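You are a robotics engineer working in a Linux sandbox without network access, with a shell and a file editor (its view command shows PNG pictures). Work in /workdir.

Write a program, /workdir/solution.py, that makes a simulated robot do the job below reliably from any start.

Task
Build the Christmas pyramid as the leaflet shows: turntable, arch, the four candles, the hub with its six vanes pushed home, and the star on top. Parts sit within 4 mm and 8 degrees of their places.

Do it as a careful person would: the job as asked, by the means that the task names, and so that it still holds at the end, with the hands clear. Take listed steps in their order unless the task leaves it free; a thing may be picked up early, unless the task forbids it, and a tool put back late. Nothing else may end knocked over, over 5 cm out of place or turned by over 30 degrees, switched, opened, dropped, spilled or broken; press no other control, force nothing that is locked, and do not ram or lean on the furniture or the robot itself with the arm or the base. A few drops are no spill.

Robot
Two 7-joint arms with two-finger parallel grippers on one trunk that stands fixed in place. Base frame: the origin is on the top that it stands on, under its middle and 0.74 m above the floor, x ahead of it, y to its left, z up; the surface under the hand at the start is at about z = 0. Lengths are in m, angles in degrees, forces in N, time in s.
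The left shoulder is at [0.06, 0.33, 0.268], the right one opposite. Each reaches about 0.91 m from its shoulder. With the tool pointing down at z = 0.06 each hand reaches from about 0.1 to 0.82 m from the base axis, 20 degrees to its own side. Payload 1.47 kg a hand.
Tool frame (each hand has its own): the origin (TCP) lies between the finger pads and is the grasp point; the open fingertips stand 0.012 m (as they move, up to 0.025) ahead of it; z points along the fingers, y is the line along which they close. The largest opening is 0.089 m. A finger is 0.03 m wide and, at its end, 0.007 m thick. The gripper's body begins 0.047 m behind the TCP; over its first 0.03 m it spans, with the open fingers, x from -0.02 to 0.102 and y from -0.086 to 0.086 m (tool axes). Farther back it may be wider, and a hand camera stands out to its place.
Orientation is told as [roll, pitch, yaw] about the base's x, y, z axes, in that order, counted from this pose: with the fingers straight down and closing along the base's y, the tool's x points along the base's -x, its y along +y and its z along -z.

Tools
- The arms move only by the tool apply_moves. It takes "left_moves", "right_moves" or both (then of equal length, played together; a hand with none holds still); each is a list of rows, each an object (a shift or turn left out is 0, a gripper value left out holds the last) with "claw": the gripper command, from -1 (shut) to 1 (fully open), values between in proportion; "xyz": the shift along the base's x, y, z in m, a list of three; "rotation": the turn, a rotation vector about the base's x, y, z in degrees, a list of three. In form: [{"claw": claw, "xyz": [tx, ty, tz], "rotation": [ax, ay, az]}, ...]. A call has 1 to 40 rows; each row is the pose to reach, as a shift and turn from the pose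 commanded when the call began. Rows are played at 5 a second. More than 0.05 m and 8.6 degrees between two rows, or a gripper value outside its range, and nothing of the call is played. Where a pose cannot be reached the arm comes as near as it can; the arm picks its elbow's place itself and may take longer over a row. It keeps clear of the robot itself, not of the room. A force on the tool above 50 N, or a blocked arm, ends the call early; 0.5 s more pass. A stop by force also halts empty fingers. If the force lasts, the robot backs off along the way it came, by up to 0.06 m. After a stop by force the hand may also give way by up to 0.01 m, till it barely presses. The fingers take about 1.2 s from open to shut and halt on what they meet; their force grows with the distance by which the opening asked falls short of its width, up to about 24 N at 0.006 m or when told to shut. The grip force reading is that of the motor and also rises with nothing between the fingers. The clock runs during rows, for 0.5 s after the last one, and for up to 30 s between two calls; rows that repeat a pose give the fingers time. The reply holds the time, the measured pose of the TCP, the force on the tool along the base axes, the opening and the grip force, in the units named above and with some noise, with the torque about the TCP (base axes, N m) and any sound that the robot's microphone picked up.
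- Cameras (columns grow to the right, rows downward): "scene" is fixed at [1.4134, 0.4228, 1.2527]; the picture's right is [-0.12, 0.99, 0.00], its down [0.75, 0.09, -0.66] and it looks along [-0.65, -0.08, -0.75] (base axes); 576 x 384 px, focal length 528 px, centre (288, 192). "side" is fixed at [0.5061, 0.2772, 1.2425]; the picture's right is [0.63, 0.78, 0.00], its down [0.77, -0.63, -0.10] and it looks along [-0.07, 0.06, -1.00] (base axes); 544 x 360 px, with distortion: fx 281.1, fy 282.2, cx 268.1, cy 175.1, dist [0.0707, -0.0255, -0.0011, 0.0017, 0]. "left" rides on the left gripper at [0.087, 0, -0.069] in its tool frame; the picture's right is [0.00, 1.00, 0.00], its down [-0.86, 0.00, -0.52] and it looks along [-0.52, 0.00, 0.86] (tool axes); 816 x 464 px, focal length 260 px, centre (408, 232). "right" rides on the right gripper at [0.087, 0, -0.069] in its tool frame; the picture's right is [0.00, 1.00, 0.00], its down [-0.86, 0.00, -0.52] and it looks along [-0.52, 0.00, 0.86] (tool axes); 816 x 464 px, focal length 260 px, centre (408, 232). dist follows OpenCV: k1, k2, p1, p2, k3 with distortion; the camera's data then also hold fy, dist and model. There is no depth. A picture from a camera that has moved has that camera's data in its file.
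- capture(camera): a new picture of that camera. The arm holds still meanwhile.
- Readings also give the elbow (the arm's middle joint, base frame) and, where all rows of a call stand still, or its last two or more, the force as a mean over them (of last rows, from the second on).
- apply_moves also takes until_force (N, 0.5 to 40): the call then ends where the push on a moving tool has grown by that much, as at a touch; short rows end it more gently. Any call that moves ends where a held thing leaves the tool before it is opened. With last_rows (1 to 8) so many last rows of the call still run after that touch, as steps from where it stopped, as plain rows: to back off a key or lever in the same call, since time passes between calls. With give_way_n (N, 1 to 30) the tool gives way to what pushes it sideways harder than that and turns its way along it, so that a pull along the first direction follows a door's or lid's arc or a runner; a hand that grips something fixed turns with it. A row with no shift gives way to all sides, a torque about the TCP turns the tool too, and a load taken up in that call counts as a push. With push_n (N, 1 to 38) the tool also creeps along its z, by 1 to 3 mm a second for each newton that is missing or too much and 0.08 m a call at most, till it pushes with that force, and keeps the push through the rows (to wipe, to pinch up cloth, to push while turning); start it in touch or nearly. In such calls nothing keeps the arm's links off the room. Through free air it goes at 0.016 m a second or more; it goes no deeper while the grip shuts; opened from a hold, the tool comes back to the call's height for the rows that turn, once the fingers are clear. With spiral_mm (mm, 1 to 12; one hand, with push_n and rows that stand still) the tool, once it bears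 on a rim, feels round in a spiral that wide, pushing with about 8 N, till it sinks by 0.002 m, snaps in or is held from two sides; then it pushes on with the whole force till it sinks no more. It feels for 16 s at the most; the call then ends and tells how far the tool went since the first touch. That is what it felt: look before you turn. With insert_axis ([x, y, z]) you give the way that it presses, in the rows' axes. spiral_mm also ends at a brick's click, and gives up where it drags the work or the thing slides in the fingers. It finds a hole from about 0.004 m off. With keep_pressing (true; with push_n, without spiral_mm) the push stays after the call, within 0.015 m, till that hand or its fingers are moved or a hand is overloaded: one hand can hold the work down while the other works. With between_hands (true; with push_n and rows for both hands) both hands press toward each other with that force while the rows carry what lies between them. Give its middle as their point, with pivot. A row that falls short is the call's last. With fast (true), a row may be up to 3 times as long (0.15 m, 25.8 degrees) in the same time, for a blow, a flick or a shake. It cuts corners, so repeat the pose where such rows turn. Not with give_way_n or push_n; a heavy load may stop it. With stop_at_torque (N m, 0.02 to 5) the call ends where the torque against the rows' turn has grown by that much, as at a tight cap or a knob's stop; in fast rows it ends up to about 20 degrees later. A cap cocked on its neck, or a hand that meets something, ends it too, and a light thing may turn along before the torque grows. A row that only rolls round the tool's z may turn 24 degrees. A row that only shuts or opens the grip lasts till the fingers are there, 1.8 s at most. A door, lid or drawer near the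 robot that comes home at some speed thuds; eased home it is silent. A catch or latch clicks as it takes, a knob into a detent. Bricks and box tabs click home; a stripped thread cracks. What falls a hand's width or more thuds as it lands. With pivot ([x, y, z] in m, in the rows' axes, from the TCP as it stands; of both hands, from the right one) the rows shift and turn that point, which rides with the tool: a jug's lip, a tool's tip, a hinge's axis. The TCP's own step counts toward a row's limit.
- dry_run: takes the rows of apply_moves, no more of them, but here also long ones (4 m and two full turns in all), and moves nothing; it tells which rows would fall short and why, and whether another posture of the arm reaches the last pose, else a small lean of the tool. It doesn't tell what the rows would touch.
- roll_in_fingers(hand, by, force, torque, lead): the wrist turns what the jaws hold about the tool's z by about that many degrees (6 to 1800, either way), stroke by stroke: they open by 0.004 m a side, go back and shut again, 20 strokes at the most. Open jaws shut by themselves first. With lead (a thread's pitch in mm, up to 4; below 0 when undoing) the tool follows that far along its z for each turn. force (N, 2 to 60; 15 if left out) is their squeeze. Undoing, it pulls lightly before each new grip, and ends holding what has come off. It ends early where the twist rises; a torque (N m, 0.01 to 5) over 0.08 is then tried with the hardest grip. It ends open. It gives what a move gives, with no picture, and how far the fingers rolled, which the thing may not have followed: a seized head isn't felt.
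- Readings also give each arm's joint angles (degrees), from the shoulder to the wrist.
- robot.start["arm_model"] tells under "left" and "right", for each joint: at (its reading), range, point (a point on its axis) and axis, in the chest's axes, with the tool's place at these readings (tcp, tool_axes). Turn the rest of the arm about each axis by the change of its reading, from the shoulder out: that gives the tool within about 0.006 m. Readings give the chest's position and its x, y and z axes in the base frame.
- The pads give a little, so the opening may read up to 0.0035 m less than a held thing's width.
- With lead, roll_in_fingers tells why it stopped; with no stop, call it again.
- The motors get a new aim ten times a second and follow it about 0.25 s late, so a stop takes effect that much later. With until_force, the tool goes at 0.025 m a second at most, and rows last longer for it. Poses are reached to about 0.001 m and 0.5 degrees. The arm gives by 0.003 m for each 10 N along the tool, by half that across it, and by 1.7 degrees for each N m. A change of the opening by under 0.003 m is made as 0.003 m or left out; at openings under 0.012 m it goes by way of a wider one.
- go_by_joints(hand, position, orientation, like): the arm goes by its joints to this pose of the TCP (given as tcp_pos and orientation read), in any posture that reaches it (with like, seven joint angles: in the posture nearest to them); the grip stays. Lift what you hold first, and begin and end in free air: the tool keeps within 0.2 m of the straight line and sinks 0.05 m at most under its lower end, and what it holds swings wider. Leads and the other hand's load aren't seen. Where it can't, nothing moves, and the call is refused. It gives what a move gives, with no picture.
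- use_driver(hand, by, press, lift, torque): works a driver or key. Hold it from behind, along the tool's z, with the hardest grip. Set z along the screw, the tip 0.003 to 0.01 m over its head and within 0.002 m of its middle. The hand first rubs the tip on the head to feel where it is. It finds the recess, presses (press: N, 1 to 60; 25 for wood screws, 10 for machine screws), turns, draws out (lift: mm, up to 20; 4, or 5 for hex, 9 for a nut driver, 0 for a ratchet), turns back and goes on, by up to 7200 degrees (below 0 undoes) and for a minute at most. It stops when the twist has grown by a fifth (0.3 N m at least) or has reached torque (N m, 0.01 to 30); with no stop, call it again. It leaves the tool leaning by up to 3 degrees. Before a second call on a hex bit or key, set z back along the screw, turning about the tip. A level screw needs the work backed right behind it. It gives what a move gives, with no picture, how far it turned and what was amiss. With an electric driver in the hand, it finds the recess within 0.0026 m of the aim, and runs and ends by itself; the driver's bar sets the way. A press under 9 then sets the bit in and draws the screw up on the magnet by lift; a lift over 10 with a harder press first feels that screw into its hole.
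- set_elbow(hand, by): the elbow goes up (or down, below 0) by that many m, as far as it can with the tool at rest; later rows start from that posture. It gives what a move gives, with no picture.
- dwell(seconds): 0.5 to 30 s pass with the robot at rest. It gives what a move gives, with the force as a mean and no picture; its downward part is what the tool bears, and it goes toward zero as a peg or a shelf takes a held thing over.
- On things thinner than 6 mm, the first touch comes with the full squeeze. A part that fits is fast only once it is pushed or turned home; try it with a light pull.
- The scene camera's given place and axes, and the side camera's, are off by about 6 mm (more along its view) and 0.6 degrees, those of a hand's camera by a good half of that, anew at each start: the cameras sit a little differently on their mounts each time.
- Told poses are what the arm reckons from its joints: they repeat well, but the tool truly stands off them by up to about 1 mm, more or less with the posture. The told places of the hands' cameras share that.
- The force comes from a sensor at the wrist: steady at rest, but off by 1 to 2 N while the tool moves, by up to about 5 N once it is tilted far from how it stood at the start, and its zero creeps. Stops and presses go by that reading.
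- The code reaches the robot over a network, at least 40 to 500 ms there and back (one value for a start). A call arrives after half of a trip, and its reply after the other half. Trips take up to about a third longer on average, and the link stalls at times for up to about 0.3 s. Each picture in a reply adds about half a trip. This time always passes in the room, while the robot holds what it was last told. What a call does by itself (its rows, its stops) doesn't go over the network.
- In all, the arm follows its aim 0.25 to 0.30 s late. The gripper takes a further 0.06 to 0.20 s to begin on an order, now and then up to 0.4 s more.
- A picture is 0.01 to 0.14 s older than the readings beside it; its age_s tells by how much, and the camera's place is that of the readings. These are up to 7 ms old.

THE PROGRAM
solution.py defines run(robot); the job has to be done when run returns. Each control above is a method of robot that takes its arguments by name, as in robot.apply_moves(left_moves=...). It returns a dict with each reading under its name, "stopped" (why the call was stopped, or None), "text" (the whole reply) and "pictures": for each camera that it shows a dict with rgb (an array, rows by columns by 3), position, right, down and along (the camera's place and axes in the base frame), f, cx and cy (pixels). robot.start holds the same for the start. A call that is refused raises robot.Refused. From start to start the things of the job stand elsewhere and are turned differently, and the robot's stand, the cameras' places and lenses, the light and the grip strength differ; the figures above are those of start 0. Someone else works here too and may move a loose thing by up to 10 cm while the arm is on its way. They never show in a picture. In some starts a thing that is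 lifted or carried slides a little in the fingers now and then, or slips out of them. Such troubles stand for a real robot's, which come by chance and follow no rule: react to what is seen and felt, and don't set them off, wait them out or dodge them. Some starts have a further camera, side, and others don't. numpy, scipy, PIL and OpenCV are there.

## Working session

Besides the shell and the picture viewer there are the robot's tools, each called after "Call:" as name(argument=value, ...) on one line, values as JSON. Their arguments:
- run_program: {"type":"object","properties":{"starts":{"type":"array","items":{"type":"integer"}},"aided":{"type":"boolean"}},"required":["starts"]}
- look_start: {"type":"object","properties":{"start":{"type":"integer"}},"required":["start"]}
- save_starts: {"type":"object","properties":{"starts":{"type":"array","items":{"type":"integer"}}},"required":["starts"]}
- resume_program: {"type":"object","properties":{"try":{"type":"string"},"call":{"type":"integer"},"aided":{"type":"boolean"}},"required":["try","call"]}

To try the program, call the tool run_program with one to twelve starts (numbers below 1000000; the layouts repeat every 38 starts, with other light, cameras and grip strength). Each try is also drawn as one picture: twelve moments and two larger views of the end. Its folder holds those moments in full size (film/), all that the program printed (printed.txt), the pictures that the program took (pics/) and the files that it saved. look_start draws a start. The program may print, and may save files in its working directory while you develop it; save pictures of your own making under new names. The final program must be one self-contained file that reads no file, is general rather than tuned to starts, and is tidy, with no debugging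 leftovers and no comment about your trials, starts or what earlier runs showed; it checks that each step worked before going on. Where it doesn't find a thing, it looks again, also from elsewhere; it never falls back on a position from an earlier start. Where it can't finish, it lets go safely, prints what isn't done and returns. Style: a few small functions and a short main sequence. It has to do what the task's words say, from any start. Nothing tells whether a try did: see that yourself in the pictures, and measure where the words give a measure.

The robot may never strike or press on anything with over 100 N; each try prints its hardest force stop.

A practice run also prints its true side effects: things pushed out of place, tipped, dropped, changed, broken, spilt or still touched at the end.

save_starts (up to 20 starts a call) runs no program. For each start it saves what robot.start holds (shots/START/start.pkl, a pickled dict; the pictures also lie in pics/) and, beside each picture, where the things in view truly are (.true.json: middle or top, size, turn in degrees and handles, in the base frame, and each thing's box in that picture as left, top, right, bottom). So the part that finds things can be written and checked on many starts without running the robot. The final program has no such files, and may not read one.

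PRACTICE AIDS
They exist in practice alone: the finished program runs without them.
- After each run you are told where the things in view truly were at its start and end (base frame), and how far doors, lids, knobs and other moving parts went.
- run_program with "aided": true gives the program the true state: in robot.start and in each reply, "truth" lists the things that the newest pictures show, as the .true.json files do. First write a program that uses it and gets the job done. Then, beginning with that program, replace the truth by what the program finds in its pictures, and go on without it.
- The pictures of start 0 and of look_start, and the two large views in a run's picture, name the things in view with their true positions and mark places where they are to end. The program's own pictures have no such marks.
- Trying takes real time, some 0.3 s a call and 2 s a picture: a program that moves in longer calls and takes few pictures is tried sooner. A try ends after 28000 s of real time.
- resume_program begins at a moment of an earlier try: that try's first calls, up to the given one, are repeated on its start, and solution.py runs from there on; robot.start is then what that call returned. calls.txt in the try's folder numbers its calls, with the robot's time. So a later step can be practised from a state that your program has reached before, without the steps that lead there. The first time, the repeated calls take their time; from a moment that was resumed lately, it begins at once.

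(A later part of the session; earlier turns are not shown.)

```bash
cd /workdir && cat src/5_cell.py
```

```text
# ---------------------------------------------------------------- knowing where the things are

SURVEY = {"left": [(450, 400, -10), (480, 340, -100), (330, 250, -170), (470, 330, -260)],
          "right": [(400, 40, 100), (300, -80, 140), (320, -30, -160)]}
TALLEST, NOWHERE = 270, -9999
SEEN = 0.3

# How far a fit may shift and turn a thing on the table, in its seat or in the fingers, and a camera.
SLIDE, PLAY, SLIP = (2, 2, 0.7, 0.2, 0.2, 2), (0.4, 0.4, 0.4, 1.5, 1.5, 2), (1, 0.15, 0.7, 0.5, 2, 0.8)
OWN_CAMERA, OTHER_CAMERA = (0.1, 0.1, 0.1, 0.05, 0.05, 0.05), (2, 2, 2, 0.3, 0.3, 0.3)


def settle(frame, candidates, score):
    """Gives the frame the best of the candidate poses; the score may also refine them."""
    scored = []
    for frame.local in candidates:
        scored.append((score(), len(scored), frame.local))
    frame.local = max(scored)[2]
    return max(scored)[0]


def is_lost(thing):
    return thing.pose[2, 3] < NOWHERE / 2


class Cell:
    """The robot and the things around it. A thing's parent is its spot on the table, a socket or a grip."""

    def __init__(self, robot):
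        self.robot, self.things, self.sockets, self.floor = robot, [Frame(shape=TRUNK)], {}, 0
        self.hands = self.left, self.right = Hand(self, "left", -35), Hand(self, "right", -10)

    def add(self, shape, socket=None):
        self.things.append(Frame(parent=socket or Frame(shift(z=NOWHERE)), shape=shape))
        return self.things[-1]

    def add_sockets(self, shape, holder, places):
        sockets = [Frame(place, holder) for place in places]
        self.sockets.setdefault(shape, []).extend(sockets)
        return sockets

    def riders(self, frame):
        return [thing for thing in self.things if thing.rides_on(frame)]

    def empty(self, sockets):
        return [socket for socket in sockets if not self.riders(socket)]

    @property
    def loose(self):
        """The things that stand on the table by themselves."""
        return [thing for thing in self.things[1:] if len(thing.chain) == 2]

    def lose(self, thing):
        """Takes the thing out of the scene till it is found again, and notes only where to look first."""
        thing.parent, thing.local = Frame(shift(*thing.pose[:2, 3], NOWHERE)), np.eye(4)

    def distance(self, points, carrier=None):
        """Each point's distance from the table, the walls and all things but those that the carrier has."""
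        gaps = np.minimum(points[:, 2] - self.floor, (points @ WALLS[:, :3].T + WALLS[:, 3]).min(1))
        for thing in self.things:
            if not thing.rides_on(carrier):
                local = apply(inv(thing.pose), points)
                near = norm(local - thing.shape.centre, axis=1) < thing.shape.radius + 90
                gaps[near] = np.minimum(gaps[near], thing.shape.distance(local[near]))
        return gaps

    def survey(self):
        """Looks over the table from above, calibrates the cameras and finds the things."""
        views = []
        for hand in self.hands:
            own = [hand.look(), *self.views_from((hand, *place) for place in SURVEY[hand.name])]
            hand.calibrate(own)
            views += own
        self.table = table_outline(views)
        for thing in self.loose:
            self.search(thing, views, upright=True)

    def views_from(self, places):
        """Views from those of the places that can be reached high above all things."""
        for hand, x, y, yaw in places:
            with contextlib.suppress(NoWay):
                hand.other.park()
                hand.go_above(shift(x, y, TALLEST + 50) @ turn(z=yaw) @ DOWN, TALLEST)
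                hand.jaws(OPEN)
                yield hand.look()

    def views_around(self, thing):
        """Views of the thing's last known place from all sides, and then of the whole table."""
        site = thing.pose[:2, 3]
        hands = sorted((hand for hand in self.hands if not hand.held), key=lambda h: norm(h.linkage.points[0, :2] - site))
        near = [(hand, *(site - 60 * turn(z=yaw)[:2, 0]), yaw) for hand in hands for yaw in (0, 90, 180, 270)]
        far = [(hand, x, y, yaw + flip) for flip in (0, 180) for hand in hands for x, y, yaw in SURVEY[hand.name]]
        return self.views_from(near + far)

    def standing(self, thing, views, scene):
        """Puts the thing, with all that it carries, where it may stand on the table."""
        group, shape, spot = self.riders(thing), thing.shape, Frame()
        step, period = np.clip(shape.radius / 30, 2, 6), LOOKS[shape][0]
        match = lambda: scan(views, group, self.things, spot, (2 * step, 2 * step, 0, 0, 0, period / 24), 0.75 * step)
        for thing.local in [shift(z=height) for height in ((0, 12) if shape in KINDS else (0,))]:
            thing.parent = spot = Frame()
            if places := guesses(views, scene, self.table, shape, thing.local):
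                settle(spot, places, match)
                scan(views, group, self.things, spot, (shape.radius / 2, 0, 0, 0, 0, 0))
                fit(views, group, self.things, {spot: (3, 3, 0.3, 0.01, 0.01, 3)})
                turned = [spot.local @ turn(z=yaw) for yaw in range(0, 360, period)]
                settle(spot, turned, lambda: support(views, group, self.things))
                yield

    def lying(self, part, views, scene):
        """Puts the part in each place where it may have fallen: in a socket, or lying anywhere."""
        group, kind = self.riders(part), KINDS[part.shape]
        for part.parent in self.empty(self.sockets[part.shape]):
            part.local = shift(z=kind.depth / 2)
            scan(views, group, self.things, part, (0, 0, kind.depth / 2, 0, 0, 60 * (kind.seat_turn < 180)))
            fit(views, group, self.things, {part: PLAY})
            yield
        for guess in fallen_guesses(views, scene, self.table, part.shape):
            part.parent = spot = Frame(shift(*apply(guess, [part.shape.centre])[0, :2]))
            part.local = inv(spot.pose) @ guess
            flat = any(np.allclose(guess[2, :3], rest[2, :3]) for rest in FALLS[part.shape].rests)
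            scan(views, group, self.things, spot, (3, 3, 0, 0, 0, 5))
            fit(views, group, self.things, {spot: (3, 3, 0.1, 0.01, 0.01, 3) if flat else (3, 3, 3, 4, 4, 4)})
            part.attach(Frame(shift(*spot.local[:2, 3])))
            yield

    def find(self, thing, views, upright):
        """Places a lost thing where the views show it best. Tells if they do."""
        scene, found = [other for other in self.things if not is_lost(other)], [(0, 0, thing.parent, thing.local)]
        placings = self.standing(thing, views, scene) if thing.shape in LOOKS else ()
        if thing.shape in FALLS and not upright:
            views = [unexplained(view, scene) for view in views]
            placings = itertools.chain(placings, self.lying(thing, views, scene))
        for _ in placings:
            scores = evidence(views, self.riders(thing), self.things)
            print('      maybe', apply(thing.pose, [thing.shape.centre])[0], round(tilt_of(thing.pose)), len(scores), round(scores.mean(), 2)) if not upright and scores.mean() > .15 else 0  # DEV
            found.append((scores.sum() - SEEN * max(len(scores), 40), len(found), thing.parent, thing.local))
        merit, _, thing.parent, thing.local = max(found)
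        print('find', NAMES[thing.shape], thing.pose[:3, 3], round(yaw_of(thing.pose), 1), round(merit), len(views))  # DEV
        if not upright: report(self, views, [thing])  # DEV
        return merit > 0

    def search(self, thing, views=(), upright=False):
        """Finds a lost thing in the views, or in more of them from elsewhere."""
        views, more = list(views), self.views_around(thing)
        while not (views and self.find(thing, views, upright)):
            if not (fresh := list(itertools.islice(more, 4))):
                raise Trouble(f"the {NAMES[thing.shape]} is not to be seen")
            views += fresh

    def watch(self, hand, goal):
        """Brings the other hand's camera to the side of the held part, clear of its way to the goal."""
        foot, other = hand.held.pose[:3, 3], hand.other
        beside = [hand.posture, hand.linkage.inverse(goal, hand.posture)[0][0]]
        options = []
        for heading, dip in itertools.product(yaw_of(hand.tool.pose @ turn(z=90)) + np.arange(0, 360, 30), (20, 40)):
            tool = looking(foot, 290, heading, dip)
            eye = (tool @ CAMERA)[:3, 3]
            hidden = any(thing.hides(eye, foot[None]) for thing in self.things if thing is not hand.held)
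            cost, posture = other.plan([tool], beside=beside)
            askew = abs(unit(foot - eye) @ np.cross(hand.tool.pose[:3, 1], UP))
            options.append((cost + 150 * hidden + 150 * askew + dip, len(options), posture))
        for cost, _, posture in sorted(options)[:3]:
            print('   watch', round(min(cost, 9999)), _)  # DEV
            with contextlib.suppress(NoWay):
                return np.isinf(cost) or other.travel(posture)

    def track(self, views, things, freedom, searches):
        """Fits the things to the views; each of the searches, {frame: spans}, is kept if it fits better."""
        fit(views, things, self.things, freedom)
        for frame, spans in searches.items():
            moved = [thing for thing in things if thing.rides_on(frame)]
            before, kept = evidence(views, moved, self.things).sum(), [each.local for each in freedom]
            scan(views, moved, self.things, frame, spans)
            fit(views, things, self.things, freedom)
            if evidence(views, moved, self.things).sum() < 1.08 * before + 4:
                for each, local in zip(freedom, kept):
                    each.local = local

    def check(self, hands, thing, also=(), freedom=(), searches=()):
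        """Looks at a thing and at what it stands on, and corrects their poses. Returns the views."""
        views = [hand.look() for hand in hands]
        *carried, root = thing.stack
        spot, on_table = root.parent, root in self.loose
        if on_table:
            spot.local = shift(*spot.local[:2, 3]) @ turn(z=yaw_of(spot.local))
        freedom = {spot: SLIDE if on_table else OTHER_CAMERA[:3] + PLAY[3:], **dict.fromkeys(carried, PLAY),
                   **dict(zip((view.camera for view in views), (OWN_CAMERA, OTHER_CAMERA))), **dict(freedom)}
        things = list(dict.fromkeys([*thing.stack, *self.riders(thing), *also]))
        self.track(views, things, freedom, {spot: (6, 6, 0, 0, 0, 4), **dict(searches)})
        report(self, views, [*thing.stack, *also])  # DEV
        for each in (root, thing):
            if support(views, [each], self.things) < SEEN:
                raise Missing(each)
        return views

    def glance(self, views, things):
        """Notices if one of the things, though in plain view, is not there."""
        for thing in things:
            if len(evidence(views, [thing], self.things)) > 80:
                kept = thing.local
                scan(views, [thing], self.things, thing, (4, 4, 0, 0, 0, 0))
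                shown, thing.local = support(views, [thing], self.things), kept
                print('      glance', NAMES[thing.shape], round(shown, 2)) if shown < .4 else 0  # DEV
                if shown < SEEN / 2:
                    raise Missing(thing)
```

```bash
cd /workdir && cat src/6_job.py; cat dev/mk.sh; cat dev/tail.py
```

```text
# ---------------------------------------------------------------- handling the parts

PAD = shift(z=10)  # where the fingers hold, in the tool frame
NUDGES = [(0, 0), (0, 0), (0.9, 0), (-0.9, 0), (0, 0.9), (0, -0.9), (1.8, 0), (-1.8, 0), (0, 1.8), (0, -1.8)]


def grasps(kind, pitch):
    """Tool poses in the part's frame."""
    return [shift(z=kind.height) @ turn(z=yaw) @ turn(y=pitch) @ DOWN @ inv(PAD) for yaw in kind.yaws]


def drawn_out(part):
    """The part's pose once it is lifted clear of what it stands in."""
    return level(part.pose) @ shift(z=KINDS[part.shape].depth + 25)


def pick_run(part, grasp):
    tool = level(part.pose) @ grasp
    return tool @ shift(z=-60), tool, drawn_out(part) @ grasp


def place_run(kind, place, grasp):
    return place @ shift(z=kind.depth + 25) @ grasp, place @ grasp, place @ grasp @ shift(z=-45)


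def choose(part, seat, hands, tried):
    """The hand and the grasp that serve best to take the part and to seat it."""
    kind, options, known = KINDS[part.shape], [(np.inf,)], {}

    def cost(hand, run):
        key = hand, (np.round(run[1], 2) + 0).tobytes()
        if key not in known:
            known[key] = hand.plan(run, width=kind.opening, beside=None if hand.other.anchored else hand.other.parked)[0]
        return known[key]

    for pitch in (0, 20, -20, 40, -40):
        for hand, grasp in itertools.product(hands, grasps(kind, pitch)):
            failures = sum(hand is used and np.allclose(grasp, way) for used, way in tried)
            total = abs(pitch) + 100 * failures + cost(hand, pick_run(part, grasp))
            if total < min(options)[0]:
                places = (seat.pose @ turn(z=spin) for spin in range(0, 360, kind.seat_turn))
                total += min(cost(hand, place_run(kind, place, grasp)) for place in places)
                options.append((total, len(options), hand, grasp))
        if min(options)[0] < 150:
            break
    if np.isinf(min(options)[0]):
        raise Trouble(f"no grasp suits the {NAMES[part.shape]}")
    print('choose', NAMES[part.shape].replace(' ', ''), min(options)[2].name, round(min(options)[0]), 'pitch', round(tilt_of(min(options)[3] @ DOWN)), len(known))  # DEV
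    return min(options)[2:]


def take(hand, part):
    """Shuts the fingers on the part, which from then on rides with the tool."""
    hand.jaws(0)
    if abs(hand.width - KINDS[part.shape].width) > 2.5:
        hand.jaws(KINDS[part.shape].opening)
        raise Trouble(f"the fingers missed the {NAMES[part.shape]}")
    hand.held, hand.origin, hand.grip.local = part, Frame(part.local, part.parent), PAD
    part.attach(hand.grip)


def let_go(hand, onto):
    part, hand.held, hand.anchored = hand.held, None, False
    hand.jaws(KINDS[part.shape].opening)
    part.attach(onto)


def pick(cell, hand, part, grasp):
    """Approaches the part by sight, grips it and lifts it."""
    holder = part.parent.shape
    play, lean = ({part: (0.1, 0.1, 0.1, 2, 1, 0)}, {part: (0, 0, 0, 6, 4, 0)}) if holder else ({}, {})
    hand.other.park()
    hand.jaws(KINDS[part.shape].opening)
    hand.go(*pick_run(part, grasp))
    cell.check([hand], part, freedom=play, searches=lean)
    hand.move(level(part.pose) @ grasp @ shift(z=-25))
    cell.check([hand], part, freedom=play, searches=lean)
    tool = level(part.pose) @ grasp
    if hand.move(tool, step=2.5) or norm((tool - hand.tool.pose)[:3, 3]) > 3:
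        hand.move(tool @ shift(z=-40))
        raise Trouble(f"the hand did not get to the {NAMES[part.shape]}")
    unloaded = hand.load
    take(hand, part)
    askew = part.local @ grasp @ PAD
    part.local = pose(askew[:3, 3] * (1, 0, 1), turn_of(askew) * (0, 1, 0)) @ inv(grasp @ PAD)
    if hand.move(drawn_out(part), force=10) or holder and hand.load > unloaded + 1:
        raise Trouble(f"the {NAMES[part.shape]} sticks in the {NAMES[holder or part.shape]}")


def aim(cell, hand, seat):
    """Sees how the held part lies in the fingers and where its seat is."""
    part = hand.held
    if hand.width < KINDS[part.shape].width - 2:
        raise Trouble(f"the {NAMES[part.shape]} slipped out of the fingers")
    cell.check([hand, hand.other], seat.parent, [part], {hand.grip: SLIP}, {hand.grip: (8, 0, 10, 0, 12, 0)})


def approach(cell, hand, seat):
    """Carries the held part to above its seat, turned in the handiest of the ways that fit."""
    kind, grasp = KINDS[hand.held.shape], inv(hand.held.pose) @ hand.tool.pose
    run = lambda: place_run(kind, seat.pose, grasp)
    hand.other.park()
    seatings = [seat.local @ turn(z=spin) for spin in range(0, 360, kind.seat_turn)]
    settle(seat, seatings, lambda: -hand.plan(run(), width=kind.opening)[0])
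    hand.go(*run(), width=kind.opening)
    if not hand.other.anchored:
        cell.watch(hand, run()[1])


def insert(cell, hand, seat):
    """Lines the held part up with its seat and feels it in."""
    part, kind = hand.held, KINDS[hand.held.shape]
    offset = lambda: (inv(seat.pose) @ part.pose)[:3, 3]
    hover = kind.depth + 5
    for nudge in NUDGES:
        for _ in range(3):
            aim(cell, hand, seat)
            off = norm(offset() - (0, 0, hover))
            print('   off', offset(), turn_of(inv(seat.pose) @ part.pose), 'slip', hand.grip.local[:3, 3], turn_of(hand.grip.local))  # DEV
            hand.move(seat.pose @ shift(*nudge, hover))
            if off < 3:
                break
        for force in (kind.push, 1.7 * kind.push):
            hand.move(seat.pose @ shift(*nudge, -force / 2), step=1, force=force)
            print('   height', offset())  # DEV
            if not 2.2 < offset()[2] < kind.depth - 4:
                break
        hover = min(offset()[2], kind.depth) + 5
        if offset()[2] < 4 or hand.move(seat.pose @ shift(*nudge, hover), step=3):
            return
    raise Trouble(f"the {NAMES[part.shape]} does not go in")


def release(cell, hand, seat):
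    """Lets go of the part, backs away and looks whether it sits in its seat."""
    part = hand.held
    let_go(hand, seat.parent)
    part.local = seat.local
    hand.move(hand.tool.pose @ shift(z=-45))
    cell.check([hand, hand.other], part, freedom={part: (0.4, 0.4, 3, 1.5, 1.5, 2)}, searches={part: (0, 0, 20, 0, 0, 0)})
    error = inv(seat.pose) @ part.pose
    print('   seated', error[:3, 3], turn_of(error))  # DEV
    if norm(error[:3, 3]) > 2.5 or tilt_of(error) > 6:
        raise Trouble(f"the {NAMES[part.shape]} does not sit in its place")


def put_back(hand):
    """Sets the held part down where it was taken from."""
    part, origin = hand.held, hand.origin
    if not hand.anchored:
        run = place_run(KINDS[part.shape], origin.pose, inv(part.pose) @ hand.tool.pose)
        hand.other.park()
        hand.go(*run, width=KINDS[part.shape].opening)
        hand.move(origin.pose @ shift(z=-2), step=2, force=4)
    let_go(hand, origin.parent)
    hand.move(hand.tool.pose @ shift(z=-45))


def install(cell, part, seat, hands):
    """Takes the part to its seat; after a mishap it finds what has moved and tries again."""
    print('=====', NAMES[part.shape])  # DEV
    hand, tried = hands[0], []
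    for _ in range(6):
        try:
            if hand.held is not part:
                hand, grasp = choose(part, seat, hands, tried)
                tried.append((hand, grasp))
                pick(cell, hand, part, grasp)
            approach(cell, hand, seat)
            insert(cell, hand, seat)
            return release(cell, hand, seat)
        except Missing as missing:
            print('MISHAP', missing)  # DEV
            tried.clear()
            cell.search(missing.thing.stack[-1])
        except Trouble as trouble:
            print('MISHAP', trouble)  # DEV
            if 'slipped' in str(trouble): list(cell.views_from((h, *p) for h in cell.hands if not h.anchored for p in SURVEY[h.name])); raise  # DEV
            if hand.held:
                put_back(hand)
    raise Trouble(f"the {NAMES[part.shape]} could not be put in its place")


# ---------------------------------------------------------------- the vanes

def hub_hold(hub, bearing):
    """The tool pose that holds the hub by its top edge, with the camera beside the slot at that bearing."""
    return shift(*hub.pose[:3, 3]) @ turn(z=bearing + 150) @ shift(z=43) @ DOWN


def offer_slot(cell, hub, slot, bearing):
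    """The right hand turns the hub till the slot faces the bearing, and keeps hold of it."""
    hand = cell.right
    facing = lambda: np.degrees(np.arctan2(*(hub.pose @ slot)[1::-1, 2]))
    if hand.held:
        let_go(hand, hand.origin.parent)
        hand.move(shift(z=22) @ hand.tool.pose)
        hand.move(shift(z=22) @ hub_hold(hub, facing()))
    else:
        hand.jaws(KINDS[HUB].opening)
        hand.go(shift(z=30) @ hub_hold(hub, facing()), hub_hold(hub, facing()), hub_hold(hub, bearing))
    cell.check([hand], hub, freedom={hub: (2, 2, 1, 1.5, 1.5, 3)}, searches={hub: (4, 4, 0, 0, 0, 30)})
    hand.move(shift(z=12) @ hub_hold(hub, facing()))
    hand.move(hub_hold(hub, facing()), step=1.5, force=4)
    take(hand, hub)
    hand.anchored = True
    hand.move(level(hub.pose) @ turn(z=bearing - facing()))


def choose_bearing(cell, hub):
    """The side from which the left hand gets at the hub best while the right one holds it."""
    kind = KINDS[VANE]

    def cost(bearing):
        holds = [hub_hold(hub, bearing + a) for a in (0, -30, -60)]
        holding, posture = cell.right.plan(holds, width=KINDS[HUB].opening, beside=cell.left.parked)
        seat = shift(*hub.pose[:3, 3]) @ turn(z=bearing) @ SLOTS[0] @ shift(z=-kind.depth)
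        runs = [place_run(kind, seat, grasp) for grasp in grasps(kind, 0)]
        return holding + min(cell.left.plan(run, width=kind.opening, beside=posture)[0] for run in runs)

    print({b: round(min(cost(b), 9999)) for b in range(-15, 91, 15)})  # DEV
    return min(range(-15, 91, 5), key=cost)


def fit_vanes(cell, hub, vanes):
    bearing = choose_bearing(cell, hub)
    first = round((bearing - 30 - yaw_of(hub.pose)) / 60)
    for i, vane in enumerate(vanes):
        slot = SLOTS[(first - i) % 6]
        cell.left.park()
        offer_slot(cell, hub, slot, bearing)
        install(cell, vane, Frame(slot @ shift(z=-KINDS[VANE].depth), hub), [cell.left])
    put_back(cell.right)


# ---------------------------------------------------------------- the job

def run(robot):
    cell = Cell(robot)
    base, leaflet, rack, block, board, turntable, hub, star = (
        Frame(parent=Frame(shift(z=-999)), shape=shape) for shape in (BASE, LEAFLET, RACK, BLOCK, BOARD, TURNTABLE, HUB, STAR))
    arch = Frame(shift(0, 45, 12), board, ARCH)
    candles = [Frame(shift(x, 0, 12), block, CANDLE) for x in COLLARS]
    vanes = [Frame(shift(x, y, 12), rack, VANE) for x, y in HOUSINGS]
    cell.survey([[base], [leaflet], [rack, *vanes], [block, *candles], [board, arch], [turntable], [hub], [star]])
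    install(cell, turntable, Frame(shift(z=22), base), cell.hands)
    install(cell, arch, Frame(shift(z=20), base), cell.hands)
    for candle, cup in zip(candles, CUPS):
        install(cell, candle, Frame(shift(*cup, 20), base), cell.hands)
    install(cell, hub, Frame(shift(z=176), turntable), cell.hands)
    fit_vanes(cell, hub, vanes)
    install(cell, star, Frame(shift(z=26), hub), cell.hands)
    for hand in cell.hands:
        hand.park()
#!/bin/bash
# mk.sh [run calls]: development build, optionally fast-forwarding through the first calls of a recorded try
cd /workdir
cat src/[1-6]*.py dev/tail.py > solution.py
cat src/[1-6]*.py > tmp/lib.py
if [ -n "$1" ]; then sed -i "s#^REPLAY = .*#REPLAY = ('/workdir/runs/$1/calls.pkl', $2)#" solution.py; fi
python -m py_compile solution.py


# ======== development tail: records every call; can replay the first calls of an earlier try
import re, pickle, time, sys, contextlib, traceback, os
class Recorder:
    def __init__(s, robot, replay=None, upto=0):
        s.robot, s.Refused, s.log, s.t0 = robot, getattr(robot, 'Refused', Exception), [], time.time()
        s.file = open('calls.pkl', 'wb') if robot is not None else None
        s.old = []
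        if replay:
            with open(replay, 'rb') as f:
                try:
                    while True: s.old.append(pickle.load(f))
                except EOFError: pass
        s.start = s.old.pop(0) if replay else robot.start
        s.upto, s.n, s.truth = upto, 0, s.start.get('truth', [])
        s.save(s.start)
    def save(s, x):
        if s.file: pickle.dump(x, s.file); s.file.flush()
    def __getattr__(s, name):
        def call(**kw):
            t = time.time()
            if s.n < s.upto:
                was, okw, rep = s.old.pop(0)
                if was != name: raise SystemExit(f'replay differs at {s.n}: {was} / {name}')
            elif s.robot is None: raise SystemExit('end of replay')
            else:
                try: rep = getattr(s.robot, name)(**kw)
                except s.Refused as e: rep = str(e)
            s.save((name, kw, rep))
            if isinstance(rep, str):
                print('   REFUSED', name, rep); raise s.Refused(rep)
            s.n += 1; s.truth = rep.get('truth', s.truth)
            h = kw.get('hand') or kw.get('camera') or ('left' if 'left_moves' in kw else 'right')
            head = f'   [{s.n} {time.time() - s.t0:.0f}s/{time.time() - t:.1f}] {name[:7]} {h}'
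            if name == 'capture': print(head)
            else:
                extra = [l for l in rep['text'].split('\n') if not l.startswith(('left_', 'right_', 'time_s', 'chest', 'left joints', 'right joints'))]
                print(head, f"t={rep['time_s']}", (np.array(rep[h + '_tcp_pos']) * 1000).round(1), rep[h + '_orientation'], 'F', rep[h + '_force'], 'w', round(rep[h + '_width'] * 1000, 1),
                      np.round(rep[h + '_joint angles']).astype(int) if name[0] == 'g' else '', re.sub('(hardest press|force stops|stops so far)[^|]*', '', ' | '.join(extra))[:160])
            return rep
        return call
def report(cell, views, things):
    out = []
    for t in things:
        near = [np.array(x['centre']) * 1000 for x in cell.robot.truth if x['name'].endswith(NAMES[t.shape])]
        c = apply(t.pose, [t.shape.centre])[0]
        e = min((c - n for n in near), key=norm).round(1) if near else ''
        out.append(f"{NAMES[t.shape]} {support(views, [t], cell.things):.2f} {t.pose[:3, 3].round(1)} y{yaw_of(t.pose):.1f} t{tilt_of(t.pose):.1f} e{e}")
    print('   see', ' | '.join(out))
    if os.environ.get('DRAW', '1') == '1':
        ims = []
        for v in views:
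            im = cv2.resize(np.asarray(v.picture['rgb']), None, fx=2, fy=2, interpolation=cv2.INTER_CUBIC)
            for _, t, p, n in outlines([v], things, cell.things):
                for q in (v.project(apply(t.pose, p)) + .5) * 2 - .5:
                    cv2.circle(im, (int(q[0] * 16), int(q[1] * 16)), 8, (0, 255, 255), -1, cv2.LINE_AA, 4)
            ims.append(im)
        cv2.imwrite(f'fit_{cell.robot.n:03d}.jpg', np.vstack(ims)[..., ::-1], [cv2.IMWRITE_JPEG_QUALITY, 85])
np.set_printoptions(precision=2, suppress=True, linewidth=200)
REPLAY = (None, 0)
plain_run = run
def run(robot):
    with open('log.txt', 'w', buffering=1) as f, contextlib.redirect_stdout(f):
        try: plain_run(Recorder(robot, *REPLAY))
        except Exception: traceback.print_exc(file=f)
```

```bash
cd /workdir && ls dev tmp | head -120; cat dev/fake.py; cat dev/sum.sh; cat dev/rec.py; cat dev/ev.py
```

```text
dev:
base.py
caps.py
core.py
ev.py
ex1.py
ex2.py
ex3.py
ex4.py
fake.py
fits.py
kin.py
meas.py
mk.sh
off.py
p1.py
p2.py
p3.py
p4.py
p5.py
p6.py
p7.py
rec.py
sheet.py
sum.sh
survey.py
tail.py
truth.py
vis.py

tmp:
a.png
b.png
balls.py
c.png
cls.py
col.py
d.png
f0.txt
f1.txt
ims.pkl
leaf0.png
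leaf1.png
leaf2.png
lib.py
m1.py
m2.py
m3.py
m4.py
m5.py
m6.py
m7.py
m_scene_0.png
m_scene_18.png
m_scene_27.png
m_scene_36.png
m_scene_9.png
mont.py
mounts.pkl
o1.txt
o2.txt
r1.py
r2.py
sheet.py
src_v1
src_v2
t1.py
t2.py
t3.py
t4.py
t5.py
t6.py
t7.py
vs.py
w.py
w1.py
w2.py
w3.py
w4.py
x.py
# kinematic stand-in: true places, no pictures; checks that the planner finds its way in every layout
import sys,time,pickle,io,contextlib,traceback; sys.path.insert(0,'/workdir/dev'); sys.path.insert(0,'/workdir/tmp')
import lib; from lib import *; from truth import truth
np.set_printoptions(precision=1, suppress=True, linewidth=200)
class Fake:
    class Refused(Exception): pass
    def __init__(s,k):
        s.start=pickle.load(open(f'/workdir/shots/{k}/start.pkl','rb')); s.k=k; s.t=0; s.n=0; s.worst=[]
        s.L={h:Linkage(s.start,h) for h in('left','right')}; s.q={h:np.array(s.start[h+'_joint angles']) for h in s.L}; s.w={h:88.7 for h in s.L}
        s.start={**s.start,**s.reply()}
    def reply(s):
        r={'stopped':None}
        for h in s.L:
            T=s.L[h].forward(s.q[h])[0]
            r[h+'_tcp_pos']=T[:3,3]/1000; r[h+'_orientation']=Rotation.from_matrix((T@DOWN)[:3,:3]).as_euler('xyz',degrees=True); r[h+'_joint angles']=s.q[h]; r[h+'_width']=s.w[h]/1000; r[h+'_force']=[0,0,0]
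        return r
    def go_by_joints(s,hand,position,orientation,like):
        s.t+=np.abs(s.q[hand]-like).max()/45+1; s.n+=1; s.q[hand]=np.array(like)
        if VERB: print('     go',hand,np.round(like),np.array(position)*1000)
        return s.reply()
    def apply_moves(s,**kw):
        for h in s.L:
            rows=kw.get(h+'_moves',[]); T0=s.L[h].forward(s.q[h])[0]
            for r in rows:
                if 'claw' in r:
                    s.w[h]=(r['claw']+1)/2*89
                    if s.w[h]<1:
                        t=min((t for t in s.cell.things if t.shape in KINDS),key=lambda t:norm(apply(t.pose,[(0,0,KINDS[t.shape].height)])-T0[:3,3])); s.w[h]=KINDS[t.shape].width
                if 'xyz' in r:
                    c=T0[:3,3]+np.array(kw.get('pivot',(0,0,0)))*1000; G=pose(c+np.array(r['xyz'])*1000,r['rotation'])@shift(*-c)@T0
                    q,ok=s.L[h].inverse(G,s.q[h]); s.q[h]=q[0]
                    if not ok[0]: s.worst.append('short '+h)
            s.t+=len(rows)*.2+.25
        s.n+=1
        return s.reply()
def survey(self,holders):
    T=truth(self.robot.k); self.robot.cell=self
    T.setdefault('pyramid base',[{'centre':[.364,.201] if self.robot.k==23 else [.4,.237],'yaw':45,'foot_top_z':[0]}]); T.setdefault('leaflet',[{'centre':[.54,.681],'yaw':53,'foot_top_z':[0]}])
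    f=lambda t:shift(*(np.array(t['centre'][:2])*1000),t['foot_top_z'][0]*1000)@turn(z=t['yaw'])
    for thing,*contents in holders:
        self.things+=[thing,*contents]; n=NAMES[thing.shape]
        if thing.shape is RACK:
            P=np.array([t['centre'] for t in T['pyramid vane']])*1000; yaw=T['pyramid vane'][0]['yaw']+90; thing.parent.local=shift(*P.mean(0)[:2])@turn(z=yaw)
        elif thing.shape is BLOCK:
            P=np.array([t['centre'] for t in T['pyramid candle']])*1000; thing.parent.local=shift(*P.mean(0)[:2])@turn(z=T['pyramid candle'][0]['yaw'])
        elif thing.shape is BOARD:
            thing.parent.local=f(T['pyramid arch'][0])@shift(0,-45,-12)
        else: thing.parent.local=f(T[[k for k in T if k.endswith(n)][0]][0])
    if hasattr(self,'surveyed'): self.surveyed()
Cell.survey=survey; Cell.check=lambda *a,**k:True; Hand.look=lambda s:None
VERB='-v' in sys.argv
for k in map(int,[a for a in sys.argv[1:] if a!='-v']):
    r=Fake(k); t=time.time(); out=io.StringIO(); err=''
    try:
        with contextlib.redirect_stdout(sys.stdout if VERB else out): lib.run(r)
    except Trouble as e: err='TROUBLE '+str(e)
    except Exception: err=traceback.format_exc()
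    L=out.getvalue().split('\n')
    print(k,f'{time.time()-t:.0f}s sim {r.t:.0f} n {r.n}',' '.join(l.split()[1][:2]+l.split()[2][0].upper()+l.split()[3]+('' if l.split()[5]=='0' else '/'+l.split()[5]) for l in L if l.startswith('choose')),'W',[int(l.split()[1]) for l in L if l.startswith('   watch')],[l for l in L if l.startswith(('{','Not','MISHAP'))],set(r.worst) or '',err,flush=True)
#!/bin/bash
# sum.sh NNN: short account of each try of that run
cd /workdir
for d in runs/$1_*; do
OMP_NUM_THREADS=1 python dev/ev.py $(basename $d) | cut -c1-170 | head -14
grep -E "^(=====|MISHAP|Not done|   height|   REF|[A-Za-z<>_.]*(Error|Trouble))" $d/log.txt | sed -E 's/^   height \[ *[^ ]+ +[^ ]+ +([^ ]+) *\]/\1/; s/^===== (..).*/|\1/; s/^   REFUSED.*/REF/' | tr '\n' ' ' | cut -c1-700; echo
grep 'leant' $d/log.txt | cut -c1-200 | head -3
done
import pickle, numpy as np
def load(run):
    out=[]
    with open(f'/workdir/runs/{run}/calls.pkl','rb') as f:
        try:
            while True: out.append(pickle.load(f))
        except EOFError: pass
    return out[0], out[1:]
def pics(run):
    start,calls=load(run)
    return [(h,start['pictures'][h]) for h in('left','right')]+[(kw['camera'],rep['pictures'][kw['camera']]) for n,kw,rep in calls if n=='capture']
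def truths(run):
    start,calls=load(run); T={}
    for rep in [start]+[c[2] for c in calls if not isinstance(c[2],str)]:
        for t in rep.get('truth',[]): T.setdefault(t['name'],{})[str(t['centre'])]=t
    return {k:list(v.values()) for k,v in T.items()}
# ev.py run...: what truly happened: things that moved without a hand, slips in the fingers, end state
import sys; sys.path.insert(0,'/workdir/dev'); sys.path.insert(0,'/workdir/tmp')
from rec import *; from lib import *
np.set_printoptions(precision=1, suppress=True, linewidth=200)
def tool(rep,h): return pose(np.array(rep[h+'_tcp_pos'])*1000,Rotation.from_euler('xyz',rep[h+'_orientation'],degrees=True).as_rotvec(degrees=True))@DOWN
for run in sys.argv[1:]:
    start,calls=load(run); calls=[c for c in calls if not isinstance(c[2],str)]; print('==',run)
    state=start; known={}; held={}; last={}
    for n,(name,kw,rep) in enumerate([('start',{},start)]+calls):
        if 'left_tcp_pos' in rep:
            for h in('left','right'):
                if state[h+'_width']>.0025 and rep[h+'_width']<.001: print(f'  [{n}] {h} EMPTY at',np.array(rep[h+'_tcp_pos'])*1000,name,'t',rep['time_s'])
            state=rep
        for h in('left','right'):
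            if any('claw' in r for r in kw.get(h+'_moves',[])): held.pop(h,None); held.update({h:None} if kw[h+'_moves'][0]['claw']<-.99 else {})
        for t in rep.get('truth',[]):
            c=np.array(t['centre'])*1000; nm=t['name'].split()[-1]
            if nm not in('vane','candle'): last[nm]=t
            inhand=False
            for h in held:
                l=apply(inv(tool(state,h)),[c])[0]
                if abs(l[1])<3 and abs(l[0])<(25 if nm in("vane","candle") else 60) and -10<l[2]<110 and abs(state[h+'_width']*1000-{'vane':3,'candle':14,'arch':14,'hub':56,'star':4,'turntable':6}.get(nm,99))<2 and not(nm=='vane' and l[2]>65):
                    inhand=True
                    if held[h] is None or norm(l-held[h])>2.2:
                        if held[h] is not None or '-v' in sys.argv: print(f'  [{n}] {h} {nm} in hand',held[h],'->',l,'tilt',t['tilt'],name,'tcp',tool(state,h)[:3,3])
                        held[h]=l
            if nm in('rack','block','board','base','leaflet','hub','star','turntable','arch') and not inhand:
                if nm in known and norm(c-known[nm])>4 and not(nm in('hub','star','turntable','arch') and 'base' in known and norm((c-known['base'])[:2])<4): print(f'  [{n}] {nm} moved',known[nm],'->',c,'yaw',t['yaw'])
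                known[nm]=c
        vanes=[np.array(t['centre'])*1000 for t in rep.get('truth',[]) if t['name'].endswith('vane') and t['centre'][2]>.19]
        if len(vanes)==6 and 'hub' in last: radii=np.array([norm((v-np.array(last['hub']['centre'])*1000)[:2]) for v in vanes]); last['radii']=radii
    print('  vane radii',last.get('radii'))
```

```bash
cd /workdir && cat tmp/src_v2/5_cell.py | sed -n 1,120p; ls runs | tail -30; ls shots | head -80 | tr '\n' ' '
```

```text
# ---------------------------------------------------------------- knowing where the things are

SURVEY = {"left": [(450, 400, -10), (480, 340, -100), (330, 250, -170), (470, 330, -260)],
          "right": [(400, 40, 100), (300, -80, 140), (320, -30, -160)]}
TALLEST = 270
SEEN = 0.3

# How far a fit may shift and turn a thing on the table, in its seat or in the fingers, and a camera.
SLIDE, PLAY, SLIP = (2, 2, 0.7, 0.2, 0.2, 2), (0.4, 0.4, 0.4, 1.5, 1.5, 2), (1, 0.15, 0.7, 0.3, 2, 0.5)
OWN_CAMERA, OTHER_CAMERA = (0.1, 0.1, 0.1, 0.05, 0.05, 0.05), (2, 2, 2, 0.3, 0.3, 0.3)


def settle(frame, candidates, score):
    """Gives the frame the best of the candidate poses; the score may also refine them."""
    scored = []
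    for frame.local in candidates:
        scored.append((score(), len(scored), frame.local))
    frame.local = max(scored)[2]
    return max(scored)[0]


class Cell:
    """The robot and the things around it. A loose thing's parent is its spot on the table."""

    def __init__(self, robot):
        self.robot, self.things, self.floor = robot, [Frame(shape=TRUNK)], 0
        self.hands = self.left, self.right = Hand(self, "left", -35), Hand(self, "right", -10)

    def riders(self, frame):
        return [thing for thing in self.things if thing.rides_on(frame)]

    def survey(self, holders):
        """Looks over the table from above, calibrates the cameras and finds the holders."""
        views = []
        for hand in self.hands:
            own = [hand.look(), *self.views_from((hand, *place) for place in SURVEY[hand.name])]
            hand.calibrate(own)
            views += own
        self.table = table_outline(views)
        for thing, *contents in holders:
            self.things += [thing, *contents]
            self.search(thing, views)

    def views_from(self, places):
        """Views from those of the places that can be reached high above all things."""
        for hand, x, y, yaw in places:
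            self.floor = TALLEST
            try:
                hand.other.park()
                hand.go(shift(x, y, TALLEST + 50) @ turn(z=yaw) @ DOWN)
            except Trouble:
                continue
            finally:
                self.floor = 0
            yield hand.look()

    def find(self, thing, views):
        """Places the thing, with all that it carries, where the views show it best. Tells if they do."""
        group, spot, shape = self.riders(thing), thing.parent, thing.shape
        scene = [other for other in self.things if other not in group]
        step, period, found = np.clip(shape.radius / 30, 2, 6), LOOKS[shape][0], [(0, 0, thing.local, spot.local)]
        match = lambda: scan(views, group, self.things, spot, (2 * step, 2 * step, 0, 0, 0, period / 24), 0.75 * step)
        for thing.local in [shift(z=height) for height in ((0, 12) if shape in KINDS else (0,))]:
            if places := guesses(views, scene, self.table, shape, thing.local):
                found.append((settle(spot, places, match), len(found), thing.local, spot.local))
        _, _, thing.local, spot.local = max(found)
        scan(views, group, self.things, spot, (shape.radius / 2, 0, 0, 0, 0, 0))
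        fit(views, group, self.things, {spot: (3, 3, 0.3, 0.01, 0.01, 3)})
        turned = [spot.local @ turn(z=yaw) for yaw in range(0, 360, period)]
        if settle(spot, turned, lambda: support(views, group, self.things)) > SEEN:
            print('find', NAMES[shape], thing.pose[:3, 3], round(yaw_of(thing.pose), 1), round(support(views, group, self.things), 2))  # DEV
            return True
        _, _, thing.local, spot.local = found[0]
        return False

    def search(self, thing, views=()):
        """Finds a loose thing in the views, or in more of them from elsewhere. Returns the views."""
        places = [(hand, *place) for hand in self.hands if not hand.held for place in SURVEY[hand.name]]
        places.sort(key=lambda place: norm(thing.pose[:2, 3] - place[1:3]))
        views, more = list(views), self.views_from(places + [(hand, x, y, yaw + 180) for hand, x, y, yaw in places])
        while len(views) < 3 or not self.find(thing, views):
            views.append(next(more, None))
            if not views[-1]:
                raise Trouble(f"the {NAMES[thing.shape]} is not to be seen")
        return views

    def watch(self, hand, goal):
        """Brings the other hand's camera to the side of the held part, clear of its way to the goal."""
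        foot, other = hand.held.pose[:3, 3], hand.other
        beside = [hand.posture, hand.linkage.inverse(goal, hand.posture)[0][0]]
        options = []
        for heading, dip in itertools.product(yaw_of(hand.tool.pose) + np.arange(0, 360, 30), (20, 40)):
            tool = looking(foot, 290, heading, dip)
            eye = (tool @ CAMERA)[:3, 3]
            hidden = any(thing.hides(eye, foot[None]) for thing in self.things if thing is not hand.held)
            cost, posture = other.plan([tool], beside=beside)
            askew = abs(unit(foot - eye) @ hand.tool.pose[:3, 0])
            options.append((cost + 150 * hidden + 150 * askew + dip, len(options), posture))
        for cost, _, posture in sorted(options)[:3]:
            print('   watch', round(min(cost, 9999)), _)  # DEV
            with contextlib.suppress(Trouble):
                return np.isinf(cost) or other.travel(posture)

    def track(self, views, things, freedom, searches):
        """Fits the things to the views; each of the searches, {frame: spans}, is kept if it fits better."""
        fit(views, things, self.things, freedom)
        for frame, spans in searches.items():
            moved = [thing for thing in things if thing.rides_on(frame)]
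            before, kept = evidence(views, moved, self.things).sum(), [each.local for each in freedom]
            scan(views, moved, self.things, frame, spans)
            fit(views, things, self.things, freedom)
            if evidence(views, moved, self.things).sum() < 1.08 * before + 4:
                for each, local in zip(freedom, kept):
                    each.local = local

    def check(self, hands, thing, also=(), freedom=(), searches=()):
        """Looks at a thing and at what it stands on, and corrects their poses. Returns the views."""
        views = [hand.look() for hand in hands]
        *carried, root = thing.stack
        spot, on_table = root.parent, not root.parent.parent
023_start202
023_start203
023_start204
023_start205
023_start206
023_start207
023_start208
023_start209
023_start210
024_start116
024_start137
024_start202
024_start205
024_start211
024_start212
024_start214
024_start218
025_start0
026_start219
026_start220
026_start222
026_start223
026_start224
026_start225
026_start226
026_start227
026_start228
026_start229
026_start230
026_start231
0 1 10 11 12 13 14 15 16 17 18 19 2 20 21 22 23 24 25 26 27 28 29 3 30 31 32 33 34 35 36 37 4 5 6 7 8 9 
```

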